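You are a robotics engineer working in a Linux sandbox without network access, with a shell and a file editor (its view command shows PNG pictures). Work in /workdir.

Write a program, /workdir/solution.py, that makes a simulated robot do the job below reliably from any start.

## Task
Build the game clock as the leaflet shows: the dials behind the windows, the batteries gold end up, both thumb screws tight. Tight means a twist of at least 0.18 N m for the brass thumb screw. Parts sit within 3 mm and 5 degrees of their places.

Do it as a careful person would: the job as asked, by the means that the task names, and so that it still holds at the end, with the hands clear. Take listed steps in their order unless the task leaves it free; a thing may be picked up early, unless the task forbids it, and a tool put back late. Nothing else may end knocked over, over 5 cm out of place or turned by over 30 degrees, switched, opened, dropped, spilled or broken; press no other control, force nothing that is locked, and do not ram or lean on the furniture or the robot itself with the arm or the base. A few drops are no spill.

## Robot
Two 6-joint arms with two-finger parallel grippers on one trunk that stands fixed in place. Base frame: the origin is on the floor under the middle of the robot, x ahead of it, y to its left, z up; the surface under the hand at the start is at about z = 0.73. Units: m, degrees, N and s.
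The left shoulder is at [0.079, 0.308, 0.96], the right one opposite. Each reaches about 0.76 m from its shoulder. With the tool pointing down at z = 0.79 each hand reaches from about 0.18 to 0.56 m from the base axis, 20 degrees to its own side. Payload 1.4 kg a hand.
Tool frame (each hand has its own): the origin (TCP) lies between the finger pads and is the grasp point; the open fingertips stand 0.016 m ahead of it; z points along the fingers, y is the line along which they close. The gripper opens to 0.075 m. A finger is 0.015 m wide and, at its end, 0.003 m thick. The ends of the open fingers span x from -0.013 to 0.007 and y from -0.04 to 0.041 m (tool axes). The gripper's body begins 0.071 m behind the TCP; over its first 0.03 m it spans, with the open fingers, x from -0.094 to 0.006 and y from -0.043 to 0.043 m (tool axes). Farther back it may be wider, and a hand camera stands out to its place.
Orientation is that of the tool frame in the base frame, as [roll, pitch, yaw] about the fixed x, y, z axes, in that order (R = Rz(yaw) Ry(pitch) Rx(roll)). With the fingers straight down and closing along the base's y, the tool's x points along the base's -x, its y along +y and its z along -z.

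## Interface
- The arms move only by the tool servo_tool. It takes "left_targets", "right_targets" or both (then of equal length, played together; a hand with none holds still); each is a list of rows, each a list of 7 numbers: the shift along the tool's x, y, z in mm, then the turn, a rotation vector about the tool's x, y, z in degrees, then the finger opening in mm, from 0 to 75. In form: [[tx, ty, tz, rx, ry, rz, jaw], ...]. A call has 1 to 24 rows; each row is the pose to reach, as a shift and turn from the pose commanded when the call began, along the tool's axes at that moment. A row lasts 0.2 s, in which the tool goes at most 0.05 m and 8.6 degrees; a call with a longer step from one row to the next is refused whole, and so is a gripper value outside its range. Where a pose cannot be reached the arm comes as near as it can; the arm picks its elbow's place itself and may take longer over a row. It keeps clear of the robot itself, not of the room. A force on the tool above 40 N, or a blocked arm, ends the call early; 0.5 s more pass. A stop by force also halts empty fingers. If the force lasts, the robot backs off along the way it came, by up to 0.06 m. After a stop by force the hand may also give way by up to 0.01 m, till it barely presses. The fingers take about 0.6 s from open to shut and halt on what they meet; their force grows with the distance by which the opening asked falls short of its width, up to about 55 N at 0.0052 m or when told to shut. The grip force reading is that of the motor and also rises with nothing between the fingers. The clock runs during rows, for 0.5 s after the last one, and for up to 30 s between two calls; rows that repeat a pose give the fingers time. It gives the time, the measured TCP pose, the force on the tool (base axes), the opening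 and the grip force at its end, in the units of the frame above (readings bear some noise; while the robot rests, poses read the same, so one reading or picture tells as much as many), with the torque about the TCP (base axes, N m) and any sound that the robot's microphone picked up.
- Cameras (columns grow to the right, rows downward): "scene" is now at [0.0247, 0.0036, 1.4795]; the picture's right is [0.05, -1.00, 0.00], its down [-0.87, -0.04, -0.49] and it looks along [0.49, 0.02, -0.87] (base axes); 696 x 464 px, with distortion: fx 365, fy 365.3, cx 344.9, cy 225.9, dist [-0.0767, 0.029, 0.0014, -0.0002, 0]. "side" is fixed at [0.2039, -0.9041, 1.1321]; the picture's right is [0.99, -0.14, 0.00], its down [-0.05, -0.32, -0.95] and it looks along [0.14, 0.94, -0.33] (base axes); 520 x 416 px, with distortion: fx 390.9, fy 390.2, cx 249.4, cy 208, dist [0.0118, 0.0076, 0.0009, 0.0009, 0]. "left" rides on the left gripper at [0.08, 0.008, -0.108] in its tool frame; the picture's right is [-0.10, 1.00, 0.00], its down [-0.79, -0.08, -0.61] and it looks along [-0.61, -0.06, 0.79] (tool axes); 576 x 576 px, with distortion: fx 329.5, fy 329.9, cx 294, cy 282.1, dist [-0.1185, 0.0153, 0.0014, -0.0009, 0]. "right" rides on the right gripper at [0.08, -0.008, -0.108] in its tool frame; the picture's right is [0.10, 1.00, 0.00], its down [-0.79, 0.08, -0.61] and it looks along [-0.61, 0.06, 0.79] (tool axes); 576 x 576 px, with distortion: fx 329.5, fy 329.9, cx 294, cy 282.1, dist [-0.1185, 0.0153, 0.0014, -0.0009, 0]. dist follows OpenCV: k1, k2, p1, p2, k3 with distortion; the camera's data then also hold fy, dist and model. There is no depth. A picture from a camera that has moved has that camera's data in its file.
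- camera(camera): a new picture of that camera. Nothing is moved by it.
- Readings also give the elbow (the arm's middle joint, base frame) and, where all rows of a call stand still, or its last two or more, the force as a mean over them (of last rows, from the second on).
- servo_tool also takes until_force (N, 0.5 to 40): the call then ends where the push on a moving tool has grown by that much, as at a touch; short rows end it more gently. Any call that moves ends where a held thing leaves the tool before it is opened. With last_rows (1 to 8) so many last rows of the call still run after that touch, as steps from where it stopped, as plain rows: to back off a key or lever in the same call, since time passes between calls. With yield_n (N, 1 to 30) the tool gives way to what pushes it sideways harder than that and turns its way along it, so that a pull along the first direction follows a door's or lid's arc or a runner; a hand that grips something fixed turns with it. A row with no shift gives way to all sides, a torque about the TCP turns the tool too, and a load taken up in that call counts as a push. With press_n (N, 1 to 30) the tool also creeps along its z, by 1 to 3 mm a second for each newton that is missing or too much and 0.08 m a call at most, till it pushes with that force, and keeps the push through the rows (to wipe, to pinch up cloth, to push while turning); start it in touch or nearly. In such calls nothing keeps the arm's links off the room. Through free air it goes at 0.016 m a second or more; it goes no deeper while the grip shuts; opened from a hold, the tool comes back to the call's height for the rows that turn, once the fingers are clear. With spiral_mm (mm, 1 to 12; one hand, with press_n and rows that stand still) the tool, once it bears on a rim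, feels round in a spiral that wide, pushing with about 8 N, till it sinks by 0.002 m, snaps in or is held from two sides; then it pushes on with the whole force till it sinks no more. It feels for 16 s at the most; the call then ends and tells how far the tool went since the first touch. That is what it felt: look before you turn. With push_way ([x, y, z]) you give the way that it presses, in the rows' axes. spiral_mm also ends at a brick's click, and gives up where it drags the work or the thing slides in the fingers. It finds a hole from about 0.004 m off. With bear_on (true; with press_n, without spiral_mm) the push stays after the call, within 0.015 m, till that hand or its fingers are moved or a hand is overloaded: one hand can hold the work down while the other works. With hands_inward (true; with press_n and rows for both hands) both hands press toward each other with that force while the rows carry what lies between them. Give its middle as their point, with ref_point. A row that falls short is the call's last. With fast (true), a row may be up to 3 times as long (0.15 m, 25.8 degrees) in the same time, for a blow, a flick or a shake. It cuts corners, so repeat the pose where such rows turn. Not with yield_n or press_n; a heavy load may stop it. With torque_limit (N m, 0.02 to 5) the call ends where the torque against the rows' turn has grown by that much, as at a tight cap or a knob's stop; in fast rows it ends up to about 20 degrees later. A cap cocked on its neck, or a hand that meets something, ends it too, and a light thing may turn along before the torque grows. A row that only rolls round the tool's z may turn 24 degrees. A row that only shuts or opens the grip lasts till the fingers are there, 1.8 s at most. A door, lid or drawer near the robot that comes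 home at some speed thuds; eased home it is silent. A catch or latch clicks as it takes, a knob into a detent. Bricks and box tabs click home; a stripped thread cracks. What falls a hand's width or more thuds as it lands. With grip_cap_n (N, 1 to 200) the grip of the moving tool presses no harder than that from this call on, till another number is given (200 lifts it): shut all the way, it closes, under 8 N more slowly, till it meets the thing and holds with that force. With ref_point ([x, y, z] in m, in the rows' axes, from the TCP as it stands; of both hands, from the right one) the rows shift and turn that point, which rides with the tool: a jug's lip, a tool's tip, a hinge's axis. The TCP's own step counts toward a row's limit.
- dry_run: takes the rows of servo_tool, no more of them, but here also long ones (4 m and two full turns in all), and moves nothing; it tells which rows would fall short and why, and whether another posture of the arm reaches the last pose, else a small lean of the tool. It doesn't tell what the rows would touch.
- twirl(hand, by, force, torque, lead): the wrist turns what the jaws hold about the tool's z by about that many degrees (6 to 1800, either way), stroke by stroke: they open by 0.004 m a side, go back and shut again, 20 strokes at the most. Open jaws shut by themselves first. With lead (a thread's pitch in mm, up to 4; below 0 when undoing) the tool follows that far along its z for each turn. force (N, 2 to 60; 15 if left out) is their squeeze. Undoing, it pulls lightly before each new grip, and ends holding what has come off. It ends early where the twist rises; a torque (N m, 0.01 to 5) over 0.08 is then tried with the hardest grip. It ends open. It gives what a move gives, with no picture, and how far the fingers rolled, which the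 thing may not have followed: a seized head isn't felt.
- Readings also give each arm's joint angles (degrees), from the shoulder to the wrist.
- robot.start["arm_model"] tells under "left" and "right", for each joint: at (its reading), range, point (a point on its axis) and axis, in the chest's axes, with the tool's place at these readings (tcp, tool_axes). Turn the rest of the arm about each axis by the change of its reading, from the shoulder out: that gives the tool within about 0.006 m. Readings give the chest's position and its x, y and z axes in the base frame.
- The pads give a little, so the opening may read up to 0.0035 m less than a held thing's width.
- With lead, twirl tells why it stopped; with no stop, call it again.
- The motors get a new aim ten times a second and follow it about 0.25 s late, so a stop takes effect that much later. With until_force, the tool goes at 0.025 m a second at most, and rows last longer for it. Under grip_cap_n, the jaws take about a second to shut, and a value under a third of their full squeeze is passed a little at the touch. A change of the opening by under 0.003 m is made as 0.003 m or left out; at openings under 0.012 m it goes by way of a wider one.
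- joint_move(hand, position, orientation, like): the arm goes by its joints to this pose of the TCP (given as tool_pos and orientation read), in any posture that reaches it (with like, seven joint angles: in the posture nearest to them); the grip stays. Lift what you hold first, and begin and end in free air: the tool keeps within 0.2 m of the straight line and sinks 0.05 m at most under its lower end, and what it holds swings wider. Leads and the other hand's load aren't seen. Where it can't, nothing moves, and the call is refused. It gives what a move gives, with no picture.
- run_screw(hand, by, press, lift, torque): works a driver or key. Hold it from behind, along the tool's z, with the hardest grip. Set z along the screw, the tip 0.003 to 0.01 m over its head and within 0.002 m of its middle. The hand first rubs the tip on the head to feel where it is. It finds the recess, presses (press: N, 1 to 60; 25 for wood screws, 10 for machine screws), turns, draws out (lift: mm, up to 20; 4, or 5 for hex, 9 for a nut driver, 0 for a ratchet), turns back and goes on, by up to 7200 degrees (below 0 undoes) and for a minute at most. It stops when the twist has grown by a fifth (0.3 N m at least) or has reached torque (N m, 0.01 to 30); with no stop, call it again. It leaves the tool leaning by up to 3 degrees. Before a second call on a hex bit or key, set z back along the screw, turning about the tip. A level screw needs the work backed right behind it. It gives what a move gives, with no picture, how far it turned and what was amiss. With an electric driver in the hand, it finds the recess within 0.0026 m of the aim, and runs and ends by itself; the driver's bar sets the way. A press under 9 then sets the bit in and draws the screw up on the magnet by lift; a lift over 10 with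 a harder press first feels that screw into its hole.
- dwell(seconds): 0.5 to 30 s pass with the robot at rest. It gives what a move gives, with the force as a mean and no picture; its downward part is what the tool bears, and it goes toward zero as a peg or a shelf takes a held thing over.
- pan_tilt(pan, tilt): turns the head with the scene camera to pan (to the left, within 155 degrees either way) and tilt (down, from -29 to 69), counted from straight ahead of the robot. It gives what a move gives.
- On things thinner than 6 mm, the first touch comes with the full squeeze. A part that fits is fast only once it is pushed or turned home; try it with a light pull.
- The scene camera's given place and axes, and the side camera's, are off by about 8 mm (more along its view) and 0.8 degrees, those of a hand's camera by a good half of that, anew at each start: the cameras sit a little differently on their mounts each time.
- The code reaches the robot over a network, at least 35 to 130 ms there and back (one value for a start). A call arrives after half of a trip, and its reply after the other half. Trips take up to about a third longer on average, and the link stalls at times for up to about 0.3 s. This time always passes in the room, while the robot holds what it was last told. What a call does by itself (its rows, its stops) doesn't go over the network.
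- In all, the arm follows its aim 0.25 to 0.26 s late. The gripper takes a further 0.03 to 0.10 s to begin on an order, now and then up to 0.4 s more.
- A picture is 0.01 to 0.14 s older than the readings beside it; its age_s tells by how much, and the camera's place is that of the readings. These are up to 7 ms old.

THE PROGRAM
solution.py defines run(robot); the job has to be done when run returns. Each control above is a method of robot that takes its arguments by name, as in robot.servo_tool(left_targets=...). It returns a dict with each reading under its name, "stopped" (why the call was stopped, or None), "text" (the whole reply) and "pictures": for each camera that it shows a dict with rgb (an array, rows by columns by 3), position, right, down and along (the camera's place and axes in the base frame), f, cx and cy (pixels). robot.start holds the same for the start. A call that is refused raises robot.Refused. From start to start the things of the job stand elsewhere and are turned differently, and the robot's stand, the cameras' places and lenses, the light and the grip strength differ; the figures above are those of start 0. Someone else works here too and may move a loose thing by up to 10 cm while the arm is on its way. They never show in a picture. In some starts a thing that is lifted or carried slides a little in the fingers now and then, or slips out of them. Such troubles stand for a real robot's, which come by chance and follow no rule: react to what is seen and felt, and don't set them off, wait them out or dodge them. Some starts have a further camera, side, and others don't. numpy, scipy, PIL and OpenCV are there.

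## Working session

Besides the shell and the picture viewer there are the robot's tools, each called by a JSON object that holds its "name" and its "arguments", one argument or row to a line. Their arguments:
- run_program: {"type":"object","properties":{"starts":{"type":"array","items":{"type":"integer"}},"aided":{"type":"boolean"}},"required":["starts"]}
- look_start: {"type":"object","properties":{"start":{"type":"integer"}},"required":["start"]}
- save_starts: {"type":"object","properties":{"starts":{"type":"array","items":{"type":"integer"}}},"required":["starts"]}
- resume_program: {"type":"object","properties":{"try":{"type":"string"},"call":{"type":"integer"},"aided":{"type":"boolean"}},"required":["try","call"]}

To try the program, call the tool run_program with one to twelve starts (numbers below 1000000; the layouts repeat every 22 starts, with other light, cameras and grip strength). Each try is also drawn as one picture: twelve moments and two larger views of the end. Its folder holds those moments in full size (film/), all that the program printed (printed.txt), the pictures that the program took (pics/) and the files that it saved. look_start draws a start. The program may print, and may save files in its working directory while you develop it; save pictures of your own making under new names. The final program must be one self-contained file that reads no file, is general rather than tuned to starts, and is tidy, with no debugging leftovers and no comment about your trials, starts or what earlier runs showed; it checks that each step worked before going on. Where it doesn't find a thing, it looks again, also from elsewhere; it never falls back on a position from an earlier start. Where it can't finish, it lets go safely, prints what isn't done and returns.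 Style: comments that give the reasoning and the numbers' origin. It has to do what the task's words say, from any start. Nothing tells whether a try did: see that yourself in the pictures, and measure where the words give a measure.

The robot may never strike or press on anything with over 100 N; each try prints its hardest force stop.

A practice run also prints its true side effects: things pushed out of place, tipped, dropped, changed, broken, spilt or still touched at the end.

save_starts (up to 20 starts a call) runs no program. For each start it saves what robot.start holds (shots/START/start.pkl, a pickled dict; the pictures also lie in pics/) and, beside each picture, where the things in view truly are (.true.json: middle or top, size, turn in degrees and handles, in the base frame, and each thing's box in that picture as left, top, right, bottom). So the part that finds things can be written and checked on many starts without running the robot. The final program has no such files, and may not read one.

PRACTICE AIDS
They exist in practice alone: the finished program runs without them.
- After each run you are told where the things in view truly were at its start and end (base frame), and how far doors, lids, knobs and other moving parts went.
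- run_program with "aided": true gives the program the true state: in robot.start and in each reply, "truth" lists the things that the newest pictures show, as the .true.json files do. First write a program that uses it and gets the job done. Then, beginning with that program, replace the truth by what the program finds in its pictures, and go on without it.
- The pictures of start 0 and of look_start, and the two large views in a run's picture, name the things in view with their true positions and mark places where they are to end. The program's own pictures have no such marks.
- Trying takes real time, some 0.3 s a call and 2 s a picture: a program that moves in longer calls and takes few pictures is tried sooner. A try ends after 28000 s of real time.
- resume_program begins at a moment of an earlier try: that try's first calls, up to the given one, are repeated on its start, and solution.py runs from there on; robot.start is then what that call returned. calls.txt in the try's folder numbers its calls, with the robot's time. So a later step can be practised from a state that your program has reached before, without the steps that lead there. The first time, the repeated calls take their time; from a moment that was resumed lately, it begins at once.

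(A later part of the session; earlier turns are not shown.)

{"name": "run_program", "arguments": {
  "starts": [253,231,209,187,143,121,55,33,11]
}}

```text
start 253: the program ran to its end; ended at 289 s after 150 calls; force stops 0; side effects: none; picture: runs/059_start253/film.png
truly, at the start (base frame, m): wooden clock case middle [0.576, 0.162, 0.782], turned -130.0 degrees; clear dial pane middle [0.622, 0.407, 0.778], turned -103.0 degrees; clock movement middle [0.377, 0.665, 0.768], turned -170.0 degrees; blue battery middle [0.52, 0.318, 0.755], turned -1.0 degrees; black clock plunger middle [0.489, 0.384, 0.75], turned -111.0 degrees; clock movement middle [0.452, -0.156, 0.768], turned 87.0 degrees; blue battery middle [0.537, -0.245, 0.755], turned -115.0 degrees; white clock plunger middle [0.422, 0.102, 0.75], turned 151.0 degrees; orange rocker bar middle [0.357, 0.279, 0.739], turned -155.0 degrees; wooden clock top middle [0.589, -0.064, 0.745], turned 132.0 degrees; brass thumb screw middle [0.479, 0.46, 0.739], turned -105.0 degrees; brass thumb screw middle [0.428, -0.075, 0.739], turned -36.0 degrees; small parts holder middle [0.36, -0.13, 0.741], turned -90.0 degrees; small parts holder middle [0.36, 0.47, 0.741], turned -90.0 degrees; rocker rest middle [0.378, 0.313, 0.736], turned -61.0 degrees
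truly, at the end (base frame, m): 
1x The try 0 mode 2 | 1x The try 1 mode 2 | 1x the rocker is not where it was | 1x The try 2 mode 0 | 1x The try 3 mode 0 | 1x The rocker is flat

start 231: the program ran to its end; ended at 202 s after 104 calls; force stops 0; side effects: none; picture: runs/059_start231/film.png
truly, at the start (base frame, m): wooden clock case middle [0.576, 0.162, 0.782], turned -130.0 degrees; clear dial pane middle [0.622, 0.407, 0.778], turned -103.0 degrees; clock movement middle [0.377, 0.665, 0.768], turned -170.0 degrees; blue battery middle [0.52, 0.318, 0.755], turned -1.0 degrees; black clock plunger middle [0.489, 0.384, 0.75], turned -111.0 degrees; clock movement middle [0.452, -0.156, 0.768], turned 87.0 degrees; blue battery middle [0.537, -0.245, 0.755], turned -115.0 degrees; white clock plunger middle [0.422, 0.102, 0.75], turned 151.0 degrees; orange rocker bar middle [0.357, 0.279, 0.739], turned -155.0 degrees; wooden clock top middle [0.589, -0.064, 0.745], turned 132.0 degrees; brass thumb screw middle [0.479, 0.46, 0.739], turned -105.0 degrees; brass thumb screw middle [0.428, -0.075, 0.739], turned -36.0 degrees; small parts holder middle [0.36, 0.47, 0.741], turned -90.0 degrees; small parts holder middle [0.36, -0.13, 0.741], turned -90.0 degrees; rocker rest middle [0.378, 0.313, 0.736], turned -61.0 degrees
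truly, at the end (base frame, m): wooden clock case middle [0.576, 0.162, 0.782], turned -130.0 degrees; clear dial pane middle [0.622, 0.407, 0.778], turned -103.0 degrees; clock movement middle [0.377, 0.665, 0.768], turned -170.0 degrees; blue battery middle [0.52, 0.318, 0.755], turned -1.0 degrees; black clock plunger middle [0.489, 0.384, 0.75], turned -111.0 degrees; clock movement middle [0.452, -0.156, 0.768], turned 87.0 degrees; blue battery middle [0.537, -0.245, 0.755], turned -115.0 degrees; white clock plunger middle [0.422, 0.102, 0.75], turned 151.0 degrees; orange rocker bar middle [0.382, -0.318, 0.734], turned 61.0 degrees; wooden clock top middle [0.589, -0.064, 0.745], turned 132.0 degrees; brass thumb screw middle [0.479, 0.46, 0.739], turned -105.0 degrees; brass thumb screw middle [0.428, -0.075, 0.739], turned -36.0 degrees; small parts holder middle [0.36, -0.13, 0.741], turned -90.0 degrees; small parts holder middle [0.36, 0.47, 0.741], turned -90.0 degrees; rocker rest middle [0.378, 0.314, 0.736], turned -61.0 degrees
1x The try 0 mode 2 | 1x the rocker lies otherwise than it seemed | 1x The try 1 mode 2 | 1x The try 2 mode 0 | 1x The rocker is flat

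start 209: the program ran to its end; ended at 186 s after 92 calls; force stops 0; side effects: none; picture: runs/059_start209/film.png
truly, at the start (base frame, m): wooden clock case middle [0.576, 0.162, 0.782], turned -130.0 degrees; clear dial pane middle [0.622, 0.407, 0.778], turned -103.0 degrees; clock movement middle [0.377, 0.665, 0.768], turned -170.0 degrees; blue battery middle [0.52, 0.318, 0.755], turned -1.0 degrees; black clock plunger middle [0.489, 0.384, 0.75], turned -111.0 degrees; clock movement middle [0.452, -0.156, 0.768], turned 87.0 degrees; blue battery middle [0.537, -0.245, 0.755], turned -115.0 degrees; white clock plunger middle [0.422, 0.102, 0.75], turned 151.0 degrees; orange rocker bar middle [0.357, 0.279, 0.739], turned -155.0 degrees; wooden clock top middle [0.589, -0.064, 0.745], turned 132.0 degrees; brass thumb screw middle [0.479, 0.46, 0.739], turned -105.0 degrees; brass thumb screw middle [0.428, -0.075, 0.739], turned -36.0 degrees; small parts holder middle [0.36, 0.47, 0.741], turned -90.0 degrees; rocker rest middle [0.378, 0.313, 0.736], turned -61.0 degrees; small parts holder middle [0.36, -0.13, 0.741], turned -90.0 degrees
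truly, at the end (base frame, m): wooden clock case middle [0.576, 0.162, 0.782], turned -130.0 degrees; clear dial pane middle [0.622, 0.407, 0.778], turned -103.0 degrees; clock movement middle [0.377, 0.665, 0.768], turned -170.0 degrees; blue battery middle [0.52, 0.318, 0.755], turned -1.0 degrees; black clock plunger middle [0.489, 0.384, 0.75], turned -111.0 degrees; clock movement middle [0.452, -0.156, 0.768], turned 87.0 degrees; blue battery middle [0.537, -0.245, 0.755], turned -115.0 degrees; white clock plunger middle [0.422, 0.102, 0.75], turned 151.0 degrees; orange rocker bar middle [0.357, 0.279, 0.739], turned -155.0 degrees; wooden clock top middle [0.589, -0.064, 0.745], turned 132.0 degrees; brass thumb screw middle [0.479, 0.46, 0.739], turned -105.0 degrees; brass thumb screw middle [0.428, -0.075, 0.739], turned -36.0 degrees; small parts holder middle [0.36, 0.47, 0.741], turned -90.0 degrees; rocker rest middle [0.378, 0.313, 0.736], turned -61.0 degrees; small parts holder middle [0.36, -0.13, 0.741], turned -90.0 degrees
1x The rocker is lost

start 187: the program ran to its end; ended at 240 s after 126 calls; force stops 0; side effects: none; picture: runs/059_start187/film.png
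truly, at the start (base frame, m): wooden clock case middle [0.576, 0.162, 0.782], turned -130.0 degrees; clear dial pane middle [0.622, 0.407, 0.778], turned -103.0 degrees; clock movement middle [0.377, 0.665, 0.768], turned -170.0 degrees; blue battery middle [0.52, 0.318, 0.755], turned -1.0 degrees; black clock plunger middle [0.489, 0.384, 0.75], turned -111.0 degrees; clock movement middle [0.452, -0.156, 0.768], turned 87.0 degrees; blue battery middle [0.537, -0.245, 0.755], turned -115.0 degrees; white clock plunger middle [0.422, 0.102, 0.75], turned 151.0 degrees; orange rocker bar middle [0.357, 0.279, 0.739], turned -155.0 degrees; wooden clock top middle [0.589, -0.064, 0.745], turned 132.0 degrees; brass thumb screw middle [0.479, 0.46, 0.739], turned -105.0 degrees; brass thumb screw middle [0.428, -0.075, 0.739], turned -36.0 degrees; small parts holder middle [0.36, -0.13, 0.741], turned -90.0 degrees; small parts holder middle [0.36, 0.47, 0.741], turned -90.0 degrees; rocker rest middle [0.378, 0.313, 0.736], turned -61.0 degrees
truly, at the end (base frame, m): wooden clock case middle [0.576, 0.162, 0.782], turned -130.0 degrees; clear dial pane middle [0.622, 0.407, 0.778], turned -103.0 degrees; clock movement middle [0.377, 0.665, 0.768], turned -170.0 degrees; blue battery middle [0.52, 0.318, 0.755], turned -1.0 degrees; black clock plunger middle [0.489, 0.384, 0.75], turned -111.0 degrees; clock movement middle [0.452, -0.156, 0.768], turned 87.0 degrees; blue battery middle [0.537, -0.245, 0.755], turned -115.0 degrees; white clock plunger middle [0.422, 0.102, 0.75], turned 151.0 degrees; orange rocker bar middle [0.402, -0.286, 0.734], turned 36.0 degrees; wooden clock top middle [0.589, -0.064, 0.745], turned 132.0 degrees; brass thumb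 screw middle [0.479, 0.46, 0.739], turned -105.0 degrees; brass thumb screw middle [0.428, -0.075, 0.739], turned -36.0 degrees; small parts holder middle [0.36, -0.13, 0.741], turned -90.0 degrees; small parts holder middle [0.36, 0.47, 0.741], turned -90.0 degrees; rocker rest middle [0.378, 0.313, 0.736], turned -61.0 degrees
1x The try 0 mode 1 | 1x The try 1 mode 1 | 1x The try 2 mode 2 | 1x The rocker is flat

start 143: the program ran to its end; ended at 134 s after 74 calls; force stops 0; side effects: none; picture: runs/059_start143/film.png
truly, at the start (base frame, m): wooden clock case middle [0.576, 0.162, 0.782], turned -130.0 degrees; clear dial pane middle [0.622, 0.407, 0.778], turned -103.0 degrees; clock movement middle [0.377, 0.665, 0.768], turned -170.0 degrees; blue battery middle [0.52, 0.318, 0.755], turned -1.0 degrees; black clock plunger middle [0.489, 0.384, 0.75], turned -111.0 degrees; clock movement middle [0.452, -0.156, 0.768], turned 87.0 degrees; blue battery middle [0.537, -0.245, 0.755], turned -115.0 degrees; white clock plunger middle [0.422, 0.102, 0.75], turned 151.0 degrees; orange rocker bar middle [0.357, 0.279, 0.739], turned -155.0 degrees; wooden clock top middle [0.589, -0.064, 0.745], turned 132.0 degrees; brass thumb screw middle [0.479, 0.46, 0.739], turned -105.0 degrees; brass thumb screw middle [0.428, -0.075, 0.739], turned -36.0 degrees; small parts holder middle [0.36, -0.13, 0.741], turned -90.0 degrees; small parts holder middle [0.36, 0.47, 0.741], turned -90.0 degrees; rocker rest middle [0.378, 0.313, 0.736], turned -61.0 degrees
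truly, at the end (base frame, m): wooden clock case middle [0.576, 0.162, 0.782], turned -130.0 degrees; clear dial pane middle [0.622, 0.407, 0.778], turned -103.0 degrees; clock movement middle [0.377, 0.665, 0.768], turned -170.0 degrees; blue battery middle [0.52, 0.318, 0.755], turned -1.0 degrees; black clock plunger middle [0.489, 0.384, 0.75], turned -111.0 degrees; clock movement middle [0.452, -0.156, 0.768], turned 87.0 degrees; blue battery middle [0.537, -0.245, 0.755], turned -115.0 degrees; white clock plunger middle [0.422, 0.102, 0.75], turned 151.0 degrees; orange rocker bar middle [0.424, 0.196, 0.736], turned -154.0 degrees; wooden clock top middle [0.589, -0.064, 0.745], turned 132.0 degrees; brass thumb screw middle [0.479, 0.46, 0.739], turned -105.0 degrees; brass thumb screw middle [0.428, -0.075, 0.739], turned -36.0 degrees; rocker rest middle [0.378, 0.313, 0.736], turned -61.0 degrees; small parts holder middle [0.36, 0.47, 0.741], turned -90.0 degrees; pane holder middle [0.623, 0.407, 0.74], turned -103.0 degrees; small parts holder middle [0.36, -0.13, 0.741], turned -90.0 degrees
1x The try 0 mode 0 | 1x the rocker lies otherwise than it seemed | 1x The try 1 mode 0 | 1x The try 2 mode 1 | 1x the left arm was stopped: stopped in row 10 (left hand): the held thing left the  | 1x The rocker was dropped. | 1x CRASH

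start 121: the program ran to its end; ended at 134 s after 63 calls; force stops 0; side effects: none; picture: runs/059_start121/film.png
truly, at the start (base frame, m): wooden clock case middle [0.576, 0.162, 0.782], turned -130.0 degrees; clear dial pane middle [0.622, 0.407, 0.778], turned -103.0 degrees; clock movement middle [0.377, 0.665, 0.768], turned -170.0 degrees; blue battery middle [0.52, 0.318, 0.755], turned -1.0 degrees; black clock plunger middle [0.489, 0.384, 0.75], turned -111.0 degrees; clock movement middle [0.452, -0.156, 0.768], turned 87.0 degrees; blue battery middle [0.537, -0.245, 0.755], turned -115.0 degrees; white clock plunger middle [0.422, 0.102, 0.75], turned 151.0 degrees; orange rocker bar middle [0.357, 0.279, 0.739], turned -155.0 degrees; wooden clock top middle [0.589, -0.064, 0.745], turned 132.0 degrees; brass thumb screw middle [0.479, 0.46, 0.739], turned -105.0 degrees; brass thumb screw middle [0.428, -0.075, 0.739], turned -36.0 degrees; small parts holder middle [0.36, 0.47, 0.741], turned -90.0 degrees; small parts holder middle [0.36, -0.13, 0.741], turned -90.0 degrees; rocker rest middle [0.378, 0.313, 0.736], turned -61.0 degrees
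truly, at the end (base frame, m): wooden clock case middle [0.576, 0.162, 0.782], turned -130.0 degrees; clear dial pane middle [0.622, 0.407, 0.778], turned -103.0 degrees; clock movement middle [0.377, 0.665, 0.768], turned -170.0 degrees; blue battery middle [0.52, 0.318, 0.755], turned -1.0 degrees; black clock plunger middle [0.489, 0.384, 0.75], turned -111.0 degrees; clock movement middle [0.452, -0.156, 0.768], turned 87.0 degrees; blue battery middle [0.537, -0.245, 0.755], turned -115.0 degrees; white clock plunger middle [0.422, 0.102, 0.75], turned 151.0 degrees; orange rocker bar middle [0.397, -0.28, 0.734], turned 27.0 degrees; wooden clock top middle [0.589, -0.064, 0.745], turned 132.0 degrees; brass thumb screw middle [0.479, 0.46, 0.739], turned -105.0 degrees; brass thumb screw middle [0.428, -0.075, 0.739], turned -36.0 degrees; small parts holder middle [0.36, -0.129, 0.741], turned -90.0 degrees; small parts holder middle [0.36, 0.47, 0.741], turned -90.0 degrees; rocker rest middle [0.378, 0.313, 0.736], turned -61.0 degrees
1x The try 0 mode 1 | 1x The rocker is flat

start 55: the program ran to its end; ended at 191 s after 94 calls; force stops 0; side effects: none; picture: runs/059_start55/film.png
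truly, at the start (base frame, m): wooden clock case middle [0.576, 0.162, 0.782], turned -130.0 degrees; clear dial pane middle [0.622, 0.407, 0.778], turned -103.0 degrees; clock movement middle [0.377, 0.665, 0.768], turned -170.0 degrees; blue battery middle [0.52, 0.318, 0.755], turned -1.0 degrees; black clock plunger middle [0.489, 0.384, 0.75], turned -111.0 degrees; clock movement middle [0.452, -0.156, 0.768], turned 87.0 degrees; blue battery middle [0.537, -0.245, 0.755], turned -115.0 degrees; white clock plunger middle [0.422, 0.102, 0.75], turned 151.0 degrees; orange rocker bar middle [0.357, 0.279, 0.739], turned -155.0 degrees; wooden clock top middle [0.589, -0.064, 0.745], turned 132.0 degrees; brass thumb screw middle [0.479, 0.46, 0.739], turned -105.0 degrees; brass thumb screw middle [0.428, -0.075, 0.739], turned -36.0 degrees; small parts holder middle [0.36, -0.13, 0.741], turned -90.0 degrees; small parts holder middle [0.36, 0.47, 0.741], turned -90.0 degrees; rocker rest middle [0.378, 0.313, 0.736], turned -61.0 degrees
truly, at the end (base frame, m): wooden clock case middle [0.576, 0.162, 0.782], turned -130.0 degrees; clear dial pane middle [0.622, 0.407, 0.778], turned -103.0 degrees; clock movement middle [0.377, 0.665, 0.768], turned -170.0 degrees; blue battery middle [0.52, 0.318, 0.755], turned -1.0 degrees; black clock plunger middle [0.448, 0.348, 0.75], turned 13.0 degrees; clock movement middle [0.452, -0.156, 0.768], turned 87.0 degrees; blue battery middle [0.537, -0.245, 0.755], turned -115.0 degrees; white clock plunger middle [0.422, 0.102, 0.75], turned 151.0 degrees; orange rocker bar middle [0.528, 0.565, 0.736], turned -59.0 degrees; wooden clock top middle [0.589, -0.064, 0.745], turned 132.0 degrees; brass thumb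 screw middle [0.479, 0.459, 0.739], turned -99.0 degrees; brass thumb screw middle [0.428, -0.075, 0.739], turned -36.0 degrees; pane holder middle [0.623, 0.407, 0.74], turned -103.0 degrees; small parts holder middle [0.36, 0.47, 0.741], turned -90.0 degrees; rocker rest middle [0.378, 0.313, 0.736], turned -61.0 degrees; small parts holder middle [0.36, -0.13, 0.741], turned -90.0 degrees
1x The try 0 mode 0 | 1x The try 1 mode 0 | 3x there is no way to bring the rocker to its place | 1x The try 2 mode 1 | 1x The try 3 mode 1 | 1x The try 4 mode 2

start 33: the program ran to its end; ended at 211 s after 106 calls; force stops 0; side effects: none; picture: runs/059_start33/film.png
truly, at the start (base frame, m): wooden clock case middle [0.576, 0.162, 0.782], turned -130.0 degrees; clear dial pane middle [0.622, 0.407, 0.778], turned -103.0 degrees; clock movement middle [0.377, 0.665, 0.768], turned -170.0 degrees; blue battery middle [0.52, 0.318, 0.755], turned -1.0 degrees; black clock plunger middle [0.489, 0.384, 0.75], turned -111.0 degrees; clock movement middle [0.452, -0.156, 0.768], turned 87.0 degrees; blue battery middle [0.537, -0.245, 0.755], turned -115.0 degrees; white clock plunger middle [0.422, 0.102, 0.75], turned 151.0 degrees; orange rocker bar middle [0.357, 0.279, 0.739], turned -155.0 degrees; wooden clock top middle [0.589, -0.064, 0.745], turned 132.0 degrees; brass thumb screw middle [0.479, 0.46, 0.739], turned -105.0 degrees; brass thumb screw middle [0.428, -0.075, 0.739], turned -36.0 degrees; small parts holder middle [0.36, 0.47, 0.741], turned -90.0 degrees; small parts holder middle [0.36, -0.13, 0.741], turned -90.0 degrees; rocker rest middle [0.378, 0.313, 0.736], turned -61.0 degrees
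truly, at the end (base frame, m): wooden clock case middle [0.576, 0.162, 0.782], turned -130.0 degrees; clear dial pane middle [0.622, 0.407, 0.778], turned -103.0 degrees; clock movement middle [0.377, 0.665, 0.768], turned -170.0 degrees; blue battery middle [0.52, 0.318, 0.755], turned -1.0 degrees; black clock plunger middle [0.489, 0.384, 0.75], turned -111.0 degrees; clock movement middle [0.452, -0.156, 0.768], turned 87.0 degrees; blue battery middle [0.537, -0.245, 0.755], turned -115.0 degrees; white clock plunger middle [0.422, 0.102, 0.75], turned 151.0 degrees; orange rocker bar middle [0.504, 0.604, 0.736], turned -55.0 degrees; wooden clock top middle [0.589, -0.064, 0.745], turned 132.0 degrees; brass thumb screw middle [0.479, 0.46, 0.739], turned -105.0 degrees; brass thumb screw middle [0.428, -0.075, 0.739], turned -36.0 degrees; pane holder middle [0.623, 0.407, 0.74], turned -103.0 degrees; small parts holder middle [0.36, 0.47, 0.741], turned -90.0 degrees; rocker rest middle [0.378, 0.314, 0.736], turned -61.0 degrees; small parts holder middle [0.36, -0.13, 0.741], turned -90.0 degrees
1x The try 0 mode 1 | 1x The try 1 mode 1 | 4x there is no way to bring the rocker to its place | 1x The try 2 mode 2 | 1x The try 3 mode 2 | 1x The try 4 mode 0

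start 11: the program ran to its end; ended at 110 s after 60 calls; force stops 0; side effects: none; picture: runs/059_start11/film.png
truly, at the start (base frame, m): wooden clock case middle [0.576, 0.162, 0.782], turned -130.0 degrees; clear dial pane middle [0.622, 0.407, 0.778], turned -103.0 degrees; clock movement middle [0.377, 0.665, 0.768], turned -170.0 degrees; blue battery middle [0.52, 0.318, 0.755], turned -1.0 degrees; black clock plunger middle [0.489, 0.384, 0.75], turned -111.0 degrees; clock movement middle [0.452, -0.156, 0.768], turned 87.0 degrees; blue battery middle [0.537, -0.245, 0.755], turned -115.0 degrees; white clock plunger middle [0.422, 0.102, 0.75], turned 151.0 degrees; orange rocker bar middle [0.357, 0.279, 0.739], turned -155.0 degrees; wooden clock top middle [0.589, -0.064, 0.745], turned 132.0 degrees; brass thumb screw middle [0.479, 0.46, 0.739], turned -105.0 degrees; brass thumb screw middle [0.428, -0.075, 0.739], turned -36.0 degrees; small parts holder middle [0.36, 0.47, 0.741], turned -90.0 degrees; rocker rest middle [0.378, 0.313, 0.736], turned -61.0 degrees; small parts holder middle [0.36, -0.13, 0.741], turned -90.0 degrees
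truly, at the end (base frame, m): 
1x The try 0 mode 0 | 1x The rocker is flat
```

```bash
cd /workdir; for s in 253 231 187 143 121 55 33 11; do echo "--- $s"; grep -vE "^  (look 0|look 1)" runs/059_start$s/log.txt | cut -c1-150 | head -48; done
```

```text
--- 253
The try 0 mode 2
rocker left cost 4.8 None tilt 0/50 skew 0 t 68.4
  look 2 True False [0.1, 0.3, -0.0, 0.0, -0.0, -0.5]
  miss [1.2, 0.6, 1.0, -0.0, 0.2, -0.1]
  width 6.8 of 8.0, 60 N
  hold True False case False [0.3, 0.3, -0.3, 0.7, -0.3, 0.3]
  hold True True case False [-0.0, -0.1, -0.0, 0.2, 0.0, -0.0]
  down [0.2, 3.0, 2.1, 0.0, -0.1, -0.0]
  put False [0.0, 0.0, 0.0, 0.0, 0.0, 0.0]
The try 1 mode 2
rocker right cost 5.7 None tilt 16/51 skew 0 t 123.1
Trouble: the rocker is not where it was
The try 2 mode 0
rocker right cost 4.9 None tilt 0/50 skew 0 t 202.4
  look 2 True False [-0.6, -0.5, -0.0, -0.0, 0.0, 0.1]
  miss [0.5, 0.0, 0.6, -0.2, 0.2, -0.1]
  width 6.8 of 8.0, 60 N
  hold True True case False [-0.3, 0.2, -0.0, -0.9, 0.1, 0.7]
  anchor [0.8, -2.4, 1.3, 0.1, 0.2, 0.2]
  hold True True case False [0.0, 0.1, 0.1, -0.3, -0.0, 0.1]
  down [-0.4, -0.2, 1.1, -0.1, -0.1, 0.1]
  put False [0.0, 0.0, 0.0, 0.0, 0.0, 0.0]
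The try 3 mode 0
rocker right cost 4.9 None tilt 0/50 skew 0 t 246.7
  look 2 True False [-0.4, -0.1, 0.0, -0.0, 0.0, -0.1]
  miss [0.5, -0.4, 0.8, 0.2, 0.2, 0.0]
  width 6.8 of 8.0, 60 N
  hold True False case False [0.4, -0.8, -0.0, 1.2, 0.1, 1.5]
  hold True False case False [-0.0, -0.6, -0.0, 0.2, 0.0, 0.6]
  down [-0.9, -0.9, 1.3, 0.4, 0.2, -0.3]
  put False [0.0, 0.0, 0.0, 0.0, 0.0, 0.0]
The rocker is flat
== end | call 150 look 41 t 289 cpu 51
--- 231
  anchor [0.3, 2.0, 0.8, -0.2, -0.0, -0.2]
The try 0 mode 2
rocker left cost 5.6 None tilt 17/53 skew 0 t 60.1
Trouble: the rocker lies otherwise than it seemed
The try 1 mode 2
rocker left cost 5.4 None tilt 9/51 skew 0 t 77.1
  anchor [-0.3, 0.9, 1.9, -0.1, 0.2, 0.0]
  look 2 True False [0.1, 0.3, -0.5, 0.8, 0.6, 0.2]
  miss [0.9, 0.1, 1.1, -0.0, -0.1, 0.1]
  width 7.0 of 8.0, 60 N
  hold True False case False [-0.0, -0.2, 0.0, -0.4, -0.1, -0.3]
  hold True False case False [0.2, -0.4, -0.0, -0.1, 0.0, -0.0]
  down [-1.7, -2.9, 1.7, -0.1, -0.0, 0.2]
  put False [0.0, 0.0, 0.0, 0.0, 0.0, 0.0]
The try 2 mode 0
rocker right cost 4.8 None tilt 0/50 skew 0 t 158.3
  look 2 True False [-1.0, 0.2, -0.0, -0.0, 0.0, -0.0]
  miss [0.7, 0.6, 1.6, -0.0, 0.1, 0.1]
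  miss [0.8, -1.0, 0.5, -0.0, 0.1, -0.1]
  width 6.9 of 8.0, 60 N
  hold True False case False [0.3, 0.6, -0.2, -0.9, 0.2, 1.4]
  hold True False case False [0.1, 0.4, -0.1, -0.1, 0.0, 0.6]
  down [-1.7, -0.8, 1.8, 0.7, 0.1, 0.2]
  put False [0.0, 0.0, 0.0, 0.0, 0.0, 0.0]
The rocker is flat
== end | call 104 look 29 t 202 cpu 40
--- 187
  anchor [0.7, 1.4, -1.5, -0.1, 0.0, 0.0]
The try 0 mode 1
rocker left cost 4.8 None tilt 0/50 skew 0 t 56.2
  look 2 True False [-0.1, -0.7, -0.0, 0.0, -0.0, -0.4]
  miss [1.3, 1.2, 0.8, -0.1, 0.3, -0.2]
  width 7.0 of 8.0, 59 N
  hold True True case False [-0.2, -0.2, 0.3, 0.5, 0.2, -0.2]
  hold True True case False [0.0, -0.0, -0.1, -0.1, -0.0, -0.2]
  down [-0.4, -0.5, 1.9, -0.1, -0.1, 0.0]
  put False [0.0, 0.0, 0.0, 0.0, 0.0, 0.0]
The try 1 mode 1
rocker left cost 5.2 None tilt 20/53 skew 0 t 98.9
  look 2 True False [-0.8, 0.1, 0.3, 0.1, -0.0, -0.1]
  miss [0.5, -0.2, 1.1, 0.2, 0.0, 0.0]
  width 7.0 of 8.0, 60 N
  hold True False case False [-0.1, -0.3, -0.1, 0.1, -0.2, 0.3]
  hold True False case False [-0.1, -0.2, -0.1, -0.0, 0.1, -0.2]
  down [-0.3, 0.5, 1.6, 0.1, -0.0, 0.2]
  put False [0.0, 0.0, 0.0, 0.0, 0.0, 0.0]
  anchor [1.1, -1.5, 0.8, 0.1, 0.1, 0.1]
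The try 2 mode 2
rocker left cost 4.8 None tilt 0/50 skew 0 t 148.4
  look 2 True False [-0.1, 0.8, 0.0, 0.1, 0.0, -0.0]
  miss [0.9, 0.4, 3.0, -0.2, 0.0, -0.1]
  miss [-1.4, -0.8, -2.6, 0.2, -0.1, -0.0]
  miss [-0.4, -0.4, -0.4, 0.2, -0.2, 0.1]
  width 7.0 of 8.0, 60 N
  hold True True case False [-0.8, -0.3, 0.2, -0.4, -0.3, -0.5]
  hold True True case False [-0.0, 0.1, -0.1, 0.1, 0.0, -0.3]
  down [0.1, -3.3, 2.1, 0.3, 0.1, -0.1]
  put False [0.0, 0.0, 0.0, 0.0, 0.0, 0.0]
The rocker is flat
== end | call 126 look 33 t 240 cpu 43
--- 143
  anchor [-0.8, -2.3, 0.5, 0.1, 0.0, 0.1]
The try 0 mode 0
rocker left cost 6.1 None tilt 21/50 skew 0 t 57.0
Trouble: the rocker lies otherwise than it seemed
The try 1 mode 0
rocker left cost 5.1 None tilt 10/51 skew 0 t 73.5
  look 2 True False [1.0, 0.5, 4.4, 2.3, -3.6, -0.2]
  miss [1.3, -1.2, 0.2, 0.1, 0.2, 0.4]
  width 6.8 of 8.0, 60 N
  hold True True case False [0.2, 0.2, -0.1, 0.8, -0.1, 0.7]
  hold True True case False [-0.0, 0.0, -0.1, 0.3, -0.1, -0.0]
  down [-1.1, 0.4, 1.9, 0.3, -0.1, 0.1]
  put False [0.0, 0.0, 0.0, 0.0, 0.0, 0.0]
The try 2 mode 1
rocker left cost 4.8 None tilt 0/50 skew 0 t 108.5
  look 2 True False [0.2, 0.2, -0.0, 0.1, 0.0, 0.1]
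  miss [1.0, 0.9, -0.1, 0.1, 0.1, 0.0]
  width 6.8 of 8.0, 60 N
  hold True False case False [-0.4, -0.2, 0.1, 0.7, 0.2, -0.9]
Trouble: the left arm was stopped: stopped in row 10 (left hand): the held thing left the tool; the commanded pose is now the measured one
The rocker was dropped.
Traceback (most recent call last):
  File "solution.py", line 38, in test
    try: b.carry(t,b.planner.topple(t))
         ~~~~~~~^^^^^^^^^^^^^^^^^^^^^^^
  File "/workdir/dev/sol.py", line 2984, in carry
    carry.put()
    ~~~~~~~~~^^
  File "/workdir/dev/sol.py", line 2572, in put
    hand.travel(self.arm.angles(self.aim(shifted(goal, RISE * Z))))
    ~~~~~~~~~~~^^^^^^^^^^^^^^^^^^^^^^^^^^^^^^^^^^^^^^^^^^^^^^^^^^^^
  File "/workdir/dev/sol.py", line 1775, in travel
    self.follow(path[1:], free=False)
    ~~~~~~~~~~~^^^^^^^^^^^^^^^^^^^^^^
  File "/workdir/dev/sol.py", line 1684, in follow
    self.send(list(aims) + [aims[-1]], **options)
    ~~~~~~~~~^^^^^^^^^^^^^^^^^^^^^^^^^^^^^^^^^^^^
  File "/workdir/dev/sol.py", line 1664, in send
    raise Stopped(f"the {self.arm.name} arm was stopped: {reason}")
sol.Stopped: the left arm was stopped: stopped in row 10 (left hand): the held thing left the tool; the commanded pose is now the measured one

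During handling of the above exception, another exception occurred:

Traceback (most recent call last):
  File "/workdir/dev/rig.py", line 50, in g
    try: f(*a)
         ~^^^^
  File "solution.py", line 40, in test
--- 121
The try 0 mode 1
rocker left cost 4.9 None tilt 0/50 skew 0 t 49.6
  look 2 True False [0.2, -1.2, -0.1, 0.0, 0.0, -0.2]
  miss [0.7, -0.2, 0.6, -0.2, 0.1, -0.1]
  width 7.0 of 8.0, 60 N
  hold True False case False [-0.1, 1.4, 0.1, -0.3, 0.2, 2.0]
  hold True False case False [0.0, 0.1, -0.1, -0.1, 0.0, -0.1]
  down [-0.2, -0.3, 1.4, -0.2, -0.1, 0.0]
  put False [0.0, 0.0, 0.0, 0.0, 0.0, 0.0]
The rocker is flat
== end | call 63 look 17 t 134 cpu 28
--- 55
The try 0 mode 0
rocker left cost 4.8 None tilt 0/50 skew 0 t 56.4
  anchor [1.0, -0.3, 1.7, -0.2, 0.3, 0.1]
  look 2 True False [-0.3, -1.3, -0.1, 0.0, -0.0, 0.2]
  miss [1.4, 0.1, -0.4, -0.0, 0.1, -0.2]
  width 7.0 of 8.0, 60 N
  hold True False case False [0.5, -0.6, -0.1, -0.5, -0.2, 0.4]
  anchor [-1.9, -0.5, 2.6, -0.1, 0.0, 0.0]
  hold True False case False [0.0, -0.3, -0.1, -0.1, 0.1, -0.1]
  down [-1.3, 0.5, 1.2, -0.2, -0.1, -0.0]
  put False [0.0, 0.0, 0.0, 0.0, 0.0, 0.0]
The try 1 mode 0
Trouble: there is no way to bring the rocker to its place
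The try 2 mode 1
rocker left cost 7.0 None tilt 20/53 skew 0 t 112.4
  look 2 True False [0.3, 0.2, 0.7, 1.4, 0.3, 0.4]
  miss [1.8, -0.2, 0.8, 0.3, 0.1, 0.3]
  miss [-0.1, -0.6, -1.5, 0.4, 0.1, 0.1]
  width 7.0 of 8.0, 60 N
  hold True False case False [0.9, 1.2, 0.0, 0.0, 0.5, -1.4]
  hold False False case False [0.0, 0.0, 0.0, 0.0, 0.0, 0.0]
  down [-0.3, 1.5, -0.2, -0.4, 0.1, -0.2]
  put False [0.0, 0.0, 0.0, 0.0, 0.0, 0.0]
The try 3 mode 1
Trouble: there is no way to bring the rocker to its place
The try 4 mode 2
Trouble: there is no way to bring the rocker to its place
== end | call 94 look 24 t 191 cpu 33
--- 33
  anchor [-1.8, -0.8, 2.1, 0.1, -0.0, 0.1]
The try 0 mode 1
rocker left cost 4.9 None tilt 0/50 skew 0 t 125.2
  look 2 True False [0.1, -0.7, -0.1, -0.0, -0.0, 0.4]
  miss [2.6, 1.1, 1.7, -0.1, 0.5, -0.0]
  miss [-2.1, -1.9, -0.9, -0.1, -0.1, 0.2]
  miss [0.6, 0.7, -0.1, 0.1, 0.1, -0.1]
  width 7.0 of 8.0, 59 N
  hold True False case False [-0.1, -0.4, -0.1, -0.4, 0.1, 0.7]
  hold True False case False [-0.0, -0.2, -0.0, -0.2, -0.0, 0.2]
  down [-0.1, 1.4, 1.3, 0.1, 0.0, -0.2]
  put False [0.0, 0.0, 0.0, 0.0, 0.0, 0.0]
The try 1 mode 1
Trouble: there is no way to bring the rocker to its place
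The try 2 mode 2
Trouble: there is no way to bring the rocker to its place
The try 3 mode 2
Trouble: there is no way to bring the rocker to its place
The try 4 mode 0
Trouble: there is no way to bring the rocker to its place
== end | call 106 look 26 t 211 cpu 37
--- 11
  anchor [-1.0, -2.0, 1.7, 0.3, -0.1, 0.2]
  anchor [-1.3, 1.5, -2.4, -0.3, -0.1, -0.0]
  anchor [1.0, -1.2, 1.8, 0.2, 0.1, -0.0]
The try 0 mode 0
rocker left cost 5.0 None tilt 4/50 skew 0 t 56.9
  look 2 True False [-0.4, -0.1, -0.5, 2.6, 0.6, 0.2]
  miss [1.7, 0.9, 0.9, -0.4, 0.1, -0.1]
  miss [2.8, 1.5, 1.4, -0.3, 0.6, 0.2]
  miss [-2.5, -1.5, -0.7, -0.0, 0.0, -0.1]
  miss [0.3, 0.2, 0.9, -0.2, 0.3, -0.1]
  width 6.8 of 8.0, 60 N
  hold True True case False [0.6, 0.2, 0.3, -0.2, -0.5, -0.4]
  hold True True case False [-0.0, -0.2, 0.1, -0.4, -0.1, -0.2]
  down [-0.9, 1.2, 0.6, 0.1, 0.0, -0.0]
  put False [0.0, 0.0, 0.0, 0.0, 0.0, 0.0]
The rocker is flat
== end | call 60 look 15 t 110 cpu 27
```

```bash
cd /workdir; cat src/60_motion.py | sed -n 1,260p
```

```text
# ----------------------------------------------------------------------------- collisions

def shut_hand():
    """The hand as spheres (x, y, z, radius) in the tool frame, the fingers as points; and the
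    side to which each moves when the hand opens."""
    points = []
    for z in np.array([16, 12, 8, 4, 0, -6, -12, -20, -28, -35, -46, -52, -62]) * MM:
        far, thick = finger(z)
        count = int((FINGER_NEAR - far) / (5 * MM if z > -0.015 else 10 * MM)) + 2
        points.append(grid(np.linspace(far, FINGER_NEAR, count), (-thick, -1e-6, 1e-6, thick), [z], [0]))
    # Body, motor, and the camera on its stalk; each a few mm larger than it is.
    body = grid(np.linspace(-82, -5, 5), np.linspace(-36, 36, 5), [-85], [17])
    rest = [(-44, 0, -110, 37), (-44, 0, -140, 37), (-44, 0, -166, 42), (-85, 0, -100, 17),
            (90, 0, -120, 19), (55, 0, -125, 18), (20, 0, -120, 20)]
    spheres = np.vstack(points + [body * MM, np.array(rest) * MM])
    return spheres[:, :3], spheres[:, 3], np.outer(np.sign(spheres[:, 1]) * (spheres[:, 3] == 0), Y)


HAND, HAND_RADII, HAND_SIDES = shut_hand()


def hand_points(width):
    return HAND + np.multiply.outer(np.divide(width, 2), HAND_SIDES)


def arm_spheres(frames):
    """The motor that stands out from the wrist, then upper arm and forearm, as spheres:
    centres (..., n, 3) and radii."""
    joints = [F[..., :3, 3] for F in frames]
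    share = np.linspace(0, 1, 6)[:, None]
    links = [joints[j][..., None, :] * (1 - share) + joints[j + 1][..., None, :] * share for j in (1, 2)]
    centres = np.concatenate([apply(frames[4], [(0.072, 0, 0)])] + links, -2)
    return centres, np.r_[0.042, np.tile(np.linspace(0.048, 0.056, 6), 2)]


def nearest(points, radii, scene, cap):
    """For each row of spheres (n, m, 3): its least distance from (shape, pose) pairs, up to cap."""
    least = np.full(len(points), cap)
    for shape, T in scene:
        rows, cols = np.nonzero(norm(points - apply(T, shape.middle)) < shape.radius + radii + cap)
        local = apply(inv(T), points[rows, cols])
        near = (np.abs(local - shape.middle) - (shape.high - shape.middle)).max(-1) < radii[cols] + cap
        np.minimum.at(least, rows[near], shape.distance(local[near]) - radii[cols[near]])
    return least


# The slab that the arms stand on and their feet, as far out as dry_run finds the robot's body.
STAND = Shape([box("dark", (-300, 158), (-520, 520), (700, 905))]
              + both(lambda s: [rod("dark", 105, (905, 1000), (60, s * 300))]))


class Hand:
    """Moves one arm, and knows what is in its way."""
    # Friction holds each joint back by about this much; both ways are learnt as it moves.
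    BAND = np.array([0.25, 0.8, 0.55, 0.5, 0.45, 0.35]) * DEG
    STIFFNESS = np.array([80, 80, 80, 30, 10, 10.0])  # N m / rad, from the sag under the case

    def __init__(self, robot, world, arm):
        self.robot, self.world, self.arm = robot, world, arm
        self.other = next(a for a in world.arms if a is not arm)
        self.lag = np.array([-self.BAND, self.BAND])
        self.jaw, self.load, self.home = arm.width, 0.0, arm.q.copy()
        self.span, self.gripped = 0.0, None  # the opening and that thing's pose when it gripped what it holds
        self.balks = self.snags = 0  # how often that has since failed to go into its seat, or down on the table
        self.reply = robot.start
        self.sync()

    def held(self):
        return next(iter(self.world.children(self.arm)), None)

    def lost_hold(self):
        """The fingers have closed further, to under half: what they held is gone."""
        return self.held() is not None and self.arm.width < self.span / 2

    # -- what is in the way

    def spheres(self, arm, q, width, carried=None):
        frames = arm.frames(q)
        load = apply(carried[1], carried[0].body) if carried else np.zeros((0, 3))
        centres, radii = arm_spheres(frames)
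        points = apply(frames[-1], hand_points(width)), apply(frames[-1], load), centres
        return np.concatenate(points, -2), np.r_[HAND_RADII, np.zeros(len(load)), radii]

    def clearance(self, q, width=None, carried=None, scene=None, cap=0.03, alone=False):
        """The least distance from the surroundings, up to cap, at each of the postures q.

        carried: (shape, pose in the tool) of what the hand holds. scene: (shape, pose) pairs.
        alone: as if the other arm were parked.
        """
        world = self.world
        if scene is None:
            scene = world.obstacles()
        reached, q = room(q) > 0, np.nan_to_num(q)
        points, radii = self.spheres(self.arm, q, self.jaw if width is None else width, carried)
        height = points[..., 2] - TABLE - radii
        aside = np.maximum(world.ground.at(world.ground.free, points) - radii, height - 0.3)
        walls = world.ground.at(world.ground.room, points) - radii
        # The fingertips may come as near to the table, or to a wall, as a part there needs them to.
        tips = (radii == 0) & (np.arange(len(radii)) < len(HAND))
        least = np.minimum(np.min([height + 3 * MM * (radii == 0), aside, walls + 10 * MM * tips], (0, 2)),
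                           nearest(points, radii, scene, cap))
        least = np.minimum(least, nearest(points[:, :-12], radii[:-12], [(STAND, np.eye(4))], cap))
        if carried:
            # A load stays above the table, in case it slips out.
            middle = apply(self.arm.tool(q) @ carried[1], carried[0].middle)
            least = np.minimum(least, np.maximum(world.ground.at(world.ground.inside, middle) / 2, 7 * MM))
        if not alone:
            theirs, sizes = self.spheres(self.other, self.other.q, self.other.width)
            # Every fifth point will do, with 15 mm to spare.
            a, b = (np.flatnonzero((r > 0) | (np.arange(len(r)) % 5 == 0)) for r in (radii, sizes))
            apart = norm(points[:, a, None] - theirs[b]) - radii[a, None] - sizes[b] - 0.015
            least = np.minimum(least, apart.min((1, 2)))
        return np.where(reached, least, -1)

    def burden(self):
        thing = self.held()
        return thing and (thing.shape, thing.local)

    # -- moving

    def take(self, reply):
        """Takes in the readings of a reply."""
        for arm in self.world.arms:
            before = arm.q
            arm.read(reply)
            self.world.moved(arm, norm(arm.q - before))
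        self.reply = reply
        self.world.tick(reply["time_s"])
        self.log("read", reply)  # DEV

    def command(self, q):
        """Commands a posture near by outright. Tells whether the robot took that.

        Rows count from the last command, which is never told; and the robot cuts a command
        short without a word where the arm is nearly stretched.
        """
        name, T = self.arm.name, chain(self.arm.base, q)[-1]
        angles = Rotation.from_matrix(T[:3, :3]).as_euler("xyz", degrees=True)
        try:
            self.take(self.robot.joint_move(hand=name, position=T[:3, 3].tolist(), orientation=angles.tolist(),
                                            like=list(self.reply[name + "_joint angles"])))
        except self.robot.Refused:
            say("  refused", __import__("sys").exc_info()[1])  # DEV
            return False
        self.aim = q
        return True

    def sync(self):
        """Commands the posture that is read or, close to the robot's body, one nearer to home."""
        self.push = np.zeros(6)
        if not any(self.command(self.arm.q + share * (self.home - self.arm.q)) for share in (0, 0.05, 0.15, 0.4)):
            raise Trouble(f"the {self.arm.name} arm is stuck")

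    def send(self, aims, **options):
        """Commands these joint angles in turn, a row each, as poses of the tool."""
        rows = [self.aim]
        for aim in aims:
            step = gap(*chain(self.arm.base, np.array([rows[-1], aim]))[-1])
            count = int(max(norm(step[:3]) / 0.04, norm(step[3:]) / (7.5 * DEG))) + 1
            rows += list(np.linspace(rows[-1], aim, count + 1)[1:])
        for first in range(0, len(rows) - 1, 24):
            part = np.array(rows[first:first + 25])
            poses = chain(self.arm.base, part)[-1]
            targets = np.c_[gap(poses[0], poses[1:]) / np.repeat((MM, DEG), 3),
                            np.full(len(part) - 1, min(self.jaw / MM, 75))]
            self.aim = part[-1]
            try:
                self.take(self.robot.servo_tool(**{self.arm.name + "_targets": targets.tolist()}, **options))
                reason = self.reply["stopped"] or "out of reach" * ("out of reach" in self.reply["text"])
            except self.robot.Refused as refusal:
                reason = str(refusal)
            if reason:
                self.sync()
                raise Stopped(f"the {self.arm.name} arm was stopped: {reason}")

    def follow(self, path, free=True, **options):
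        """Takes the motors along a path, aiming ahead by friction's lag and the load's sag.

        Returns how far the joints ended short. In free air the lags are corrected by that.
        """
        path, pushes, last = np.array(path), [], self.arm.q
        if room(path).min() < -DEG:
            raise Trouble(f"a move is out of the {self.arm.name} arm's reach")
        for q in path:
            self.push = np.clip(self.push + (q - last) / (0.1 * DEG), -1, 1)
            pushes.append(self.push)
            last = q
        frames = chain(self.arm.base, path)
        sag = levers(frames, frames[-1][:, :3, 3], -Z * self.load) / self.STIFFNESS
        lags = self.lag.mean(0) + np.array(pushes) * np.diff(self.lag, axis=0) / 2
        # The shoulder's friction grows with its load: by half of the usual for each 0.25 m.
        lags[:, 1] *= 0.3 + 0.6 * self.arm.lever(path)[:, 1]
        aims = path - sag + lags
        self.send(list(aims) + [aims[-1]], **options)
        short = path[-1] - self.arm.q
        self.arm.side = np.where(np.abs(self.push) > 0.99, self.push, self.arm.side)
        if free:
            self.learn(short)
        self.log("follow", path[-1], self.aim, self.push, self.arm.q, self.load, free)  # DEV
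        return short

    def learn(self, short, gain=0.35):
        self.lag += gain * np.clip(short, -DEG, DEG) * (np.outer((-1, 1), self.push) > 0.99)

    def grip(self, width):
        """Opens or shuts the fingers; the arm keeps its aim."""
        if abs(width - self.jaw) > 0.5 * MM:
            self.jaw = width
            self.send([self.aim] * 2)

    def straight(self, start, end, step=4 * MM):
        """Motor angles along a straight line of the tool, between two true poses."""
        way = gap(start, end)
        count = int(max(norm(way[:3]) / step, norm(way[3:]) / (step * 5))) + 1
        return self.arm.angles(start @ nudge(np.outer(np.arange(1, count + 1) / count, way)), self.arm.side)

    def glide(self, end, step=6 * MM, free=True):
        """Moves the tool straight to a true pose."""
        return self.follow(self.straight(self.arm.tool(), end, step), free)

    def raised(self, q, lift, slants=(0, 0.5, 1), spare=8 * DEG):
        """A posture with the hand about so much higher: straight up if that leaves the joints
        enough to spare, else by leaning the upper arm back, which is always possible."""
        T = self.arm.tool(q)
        inward = unit((self.arm.base[:3, 3] - T[:3, 3]) * (1, 1, 0))
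        for slant in slants:
            higher = self.arm.angles(shifted(T, lift * (Z + slant * inward)))
            if room(higher) > np.clip(room(q) - DEG, 2 * DEG, spare):
                return higher
        return q - np.eye(6)[1] * lift / norm((T[:3, 3] - self.arm.base[:3, 3])[:2])

    def route(self, start, goal, carried):
        """Corner postures of a free way between two postures, or None.

        If it can, the way keeps 25 mm clear, except near its ends, where it may begin as tight
        as the ends themselves; and it passes above the tallest part (0.11 m), since someone
        may have moved one.
        """
        ends = self.clearance(np.array([start, goal]), carried=carried)
        tips = self.arm.tool(np.array([start, goal]))[:, :3, 3]
        known = {}

        def clear(a, b, floor, margin):
            q = np.linspace(a, b, int(np.abs(b - a).max() / (2.5 * DEG)) + 3)
            away = self.arm.tool(q)[:, None, :3, 3] - tips
            if ((away[..., 2] < 0.8 * norm(away[..., :2]) - 0.02).all(1) & (away[:, 0, 2] + tips[0, 2] < floor)).any():
                return False
            if (key := a.tobytes() + b.tobytes()) not in known:
                known[key] = self.clearance(q, carried=carried)
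            need = np.minimum((np.minimum(ends, 0.4 * margin) + 8 * margin * norm(away)).min(1), margin)
            return (known[key] > need - 2 * MM).all()

        # The way bows outward round the shoulder, so the last choice draws the hand in as well.
        ups, downs = ([q] + [self.raised(q, lift) for lift in (0.04, 0.09, 0.14, 0.2)] + [self.raised(q, 0.14, [1])]
                      for q in (start, goal))
        for rule in ((TABLE + 0.13, 0.025), (TABLE + 0.13, 0.012), (0, 0.012), (0, 0.006)):
            for i, j in sorted(np.ndindex(6, 6), key=lambda ij: sum(ij) + 0.1 * max(ij)):
                corners = [start, ups[i], downs[j], goal]
                if all(clear(*corners[k:k + 2], *rule) for k in (1, 0, 2)):
                    return corners[1 + (i == 0):3] + [goal] * (j > 0)
```

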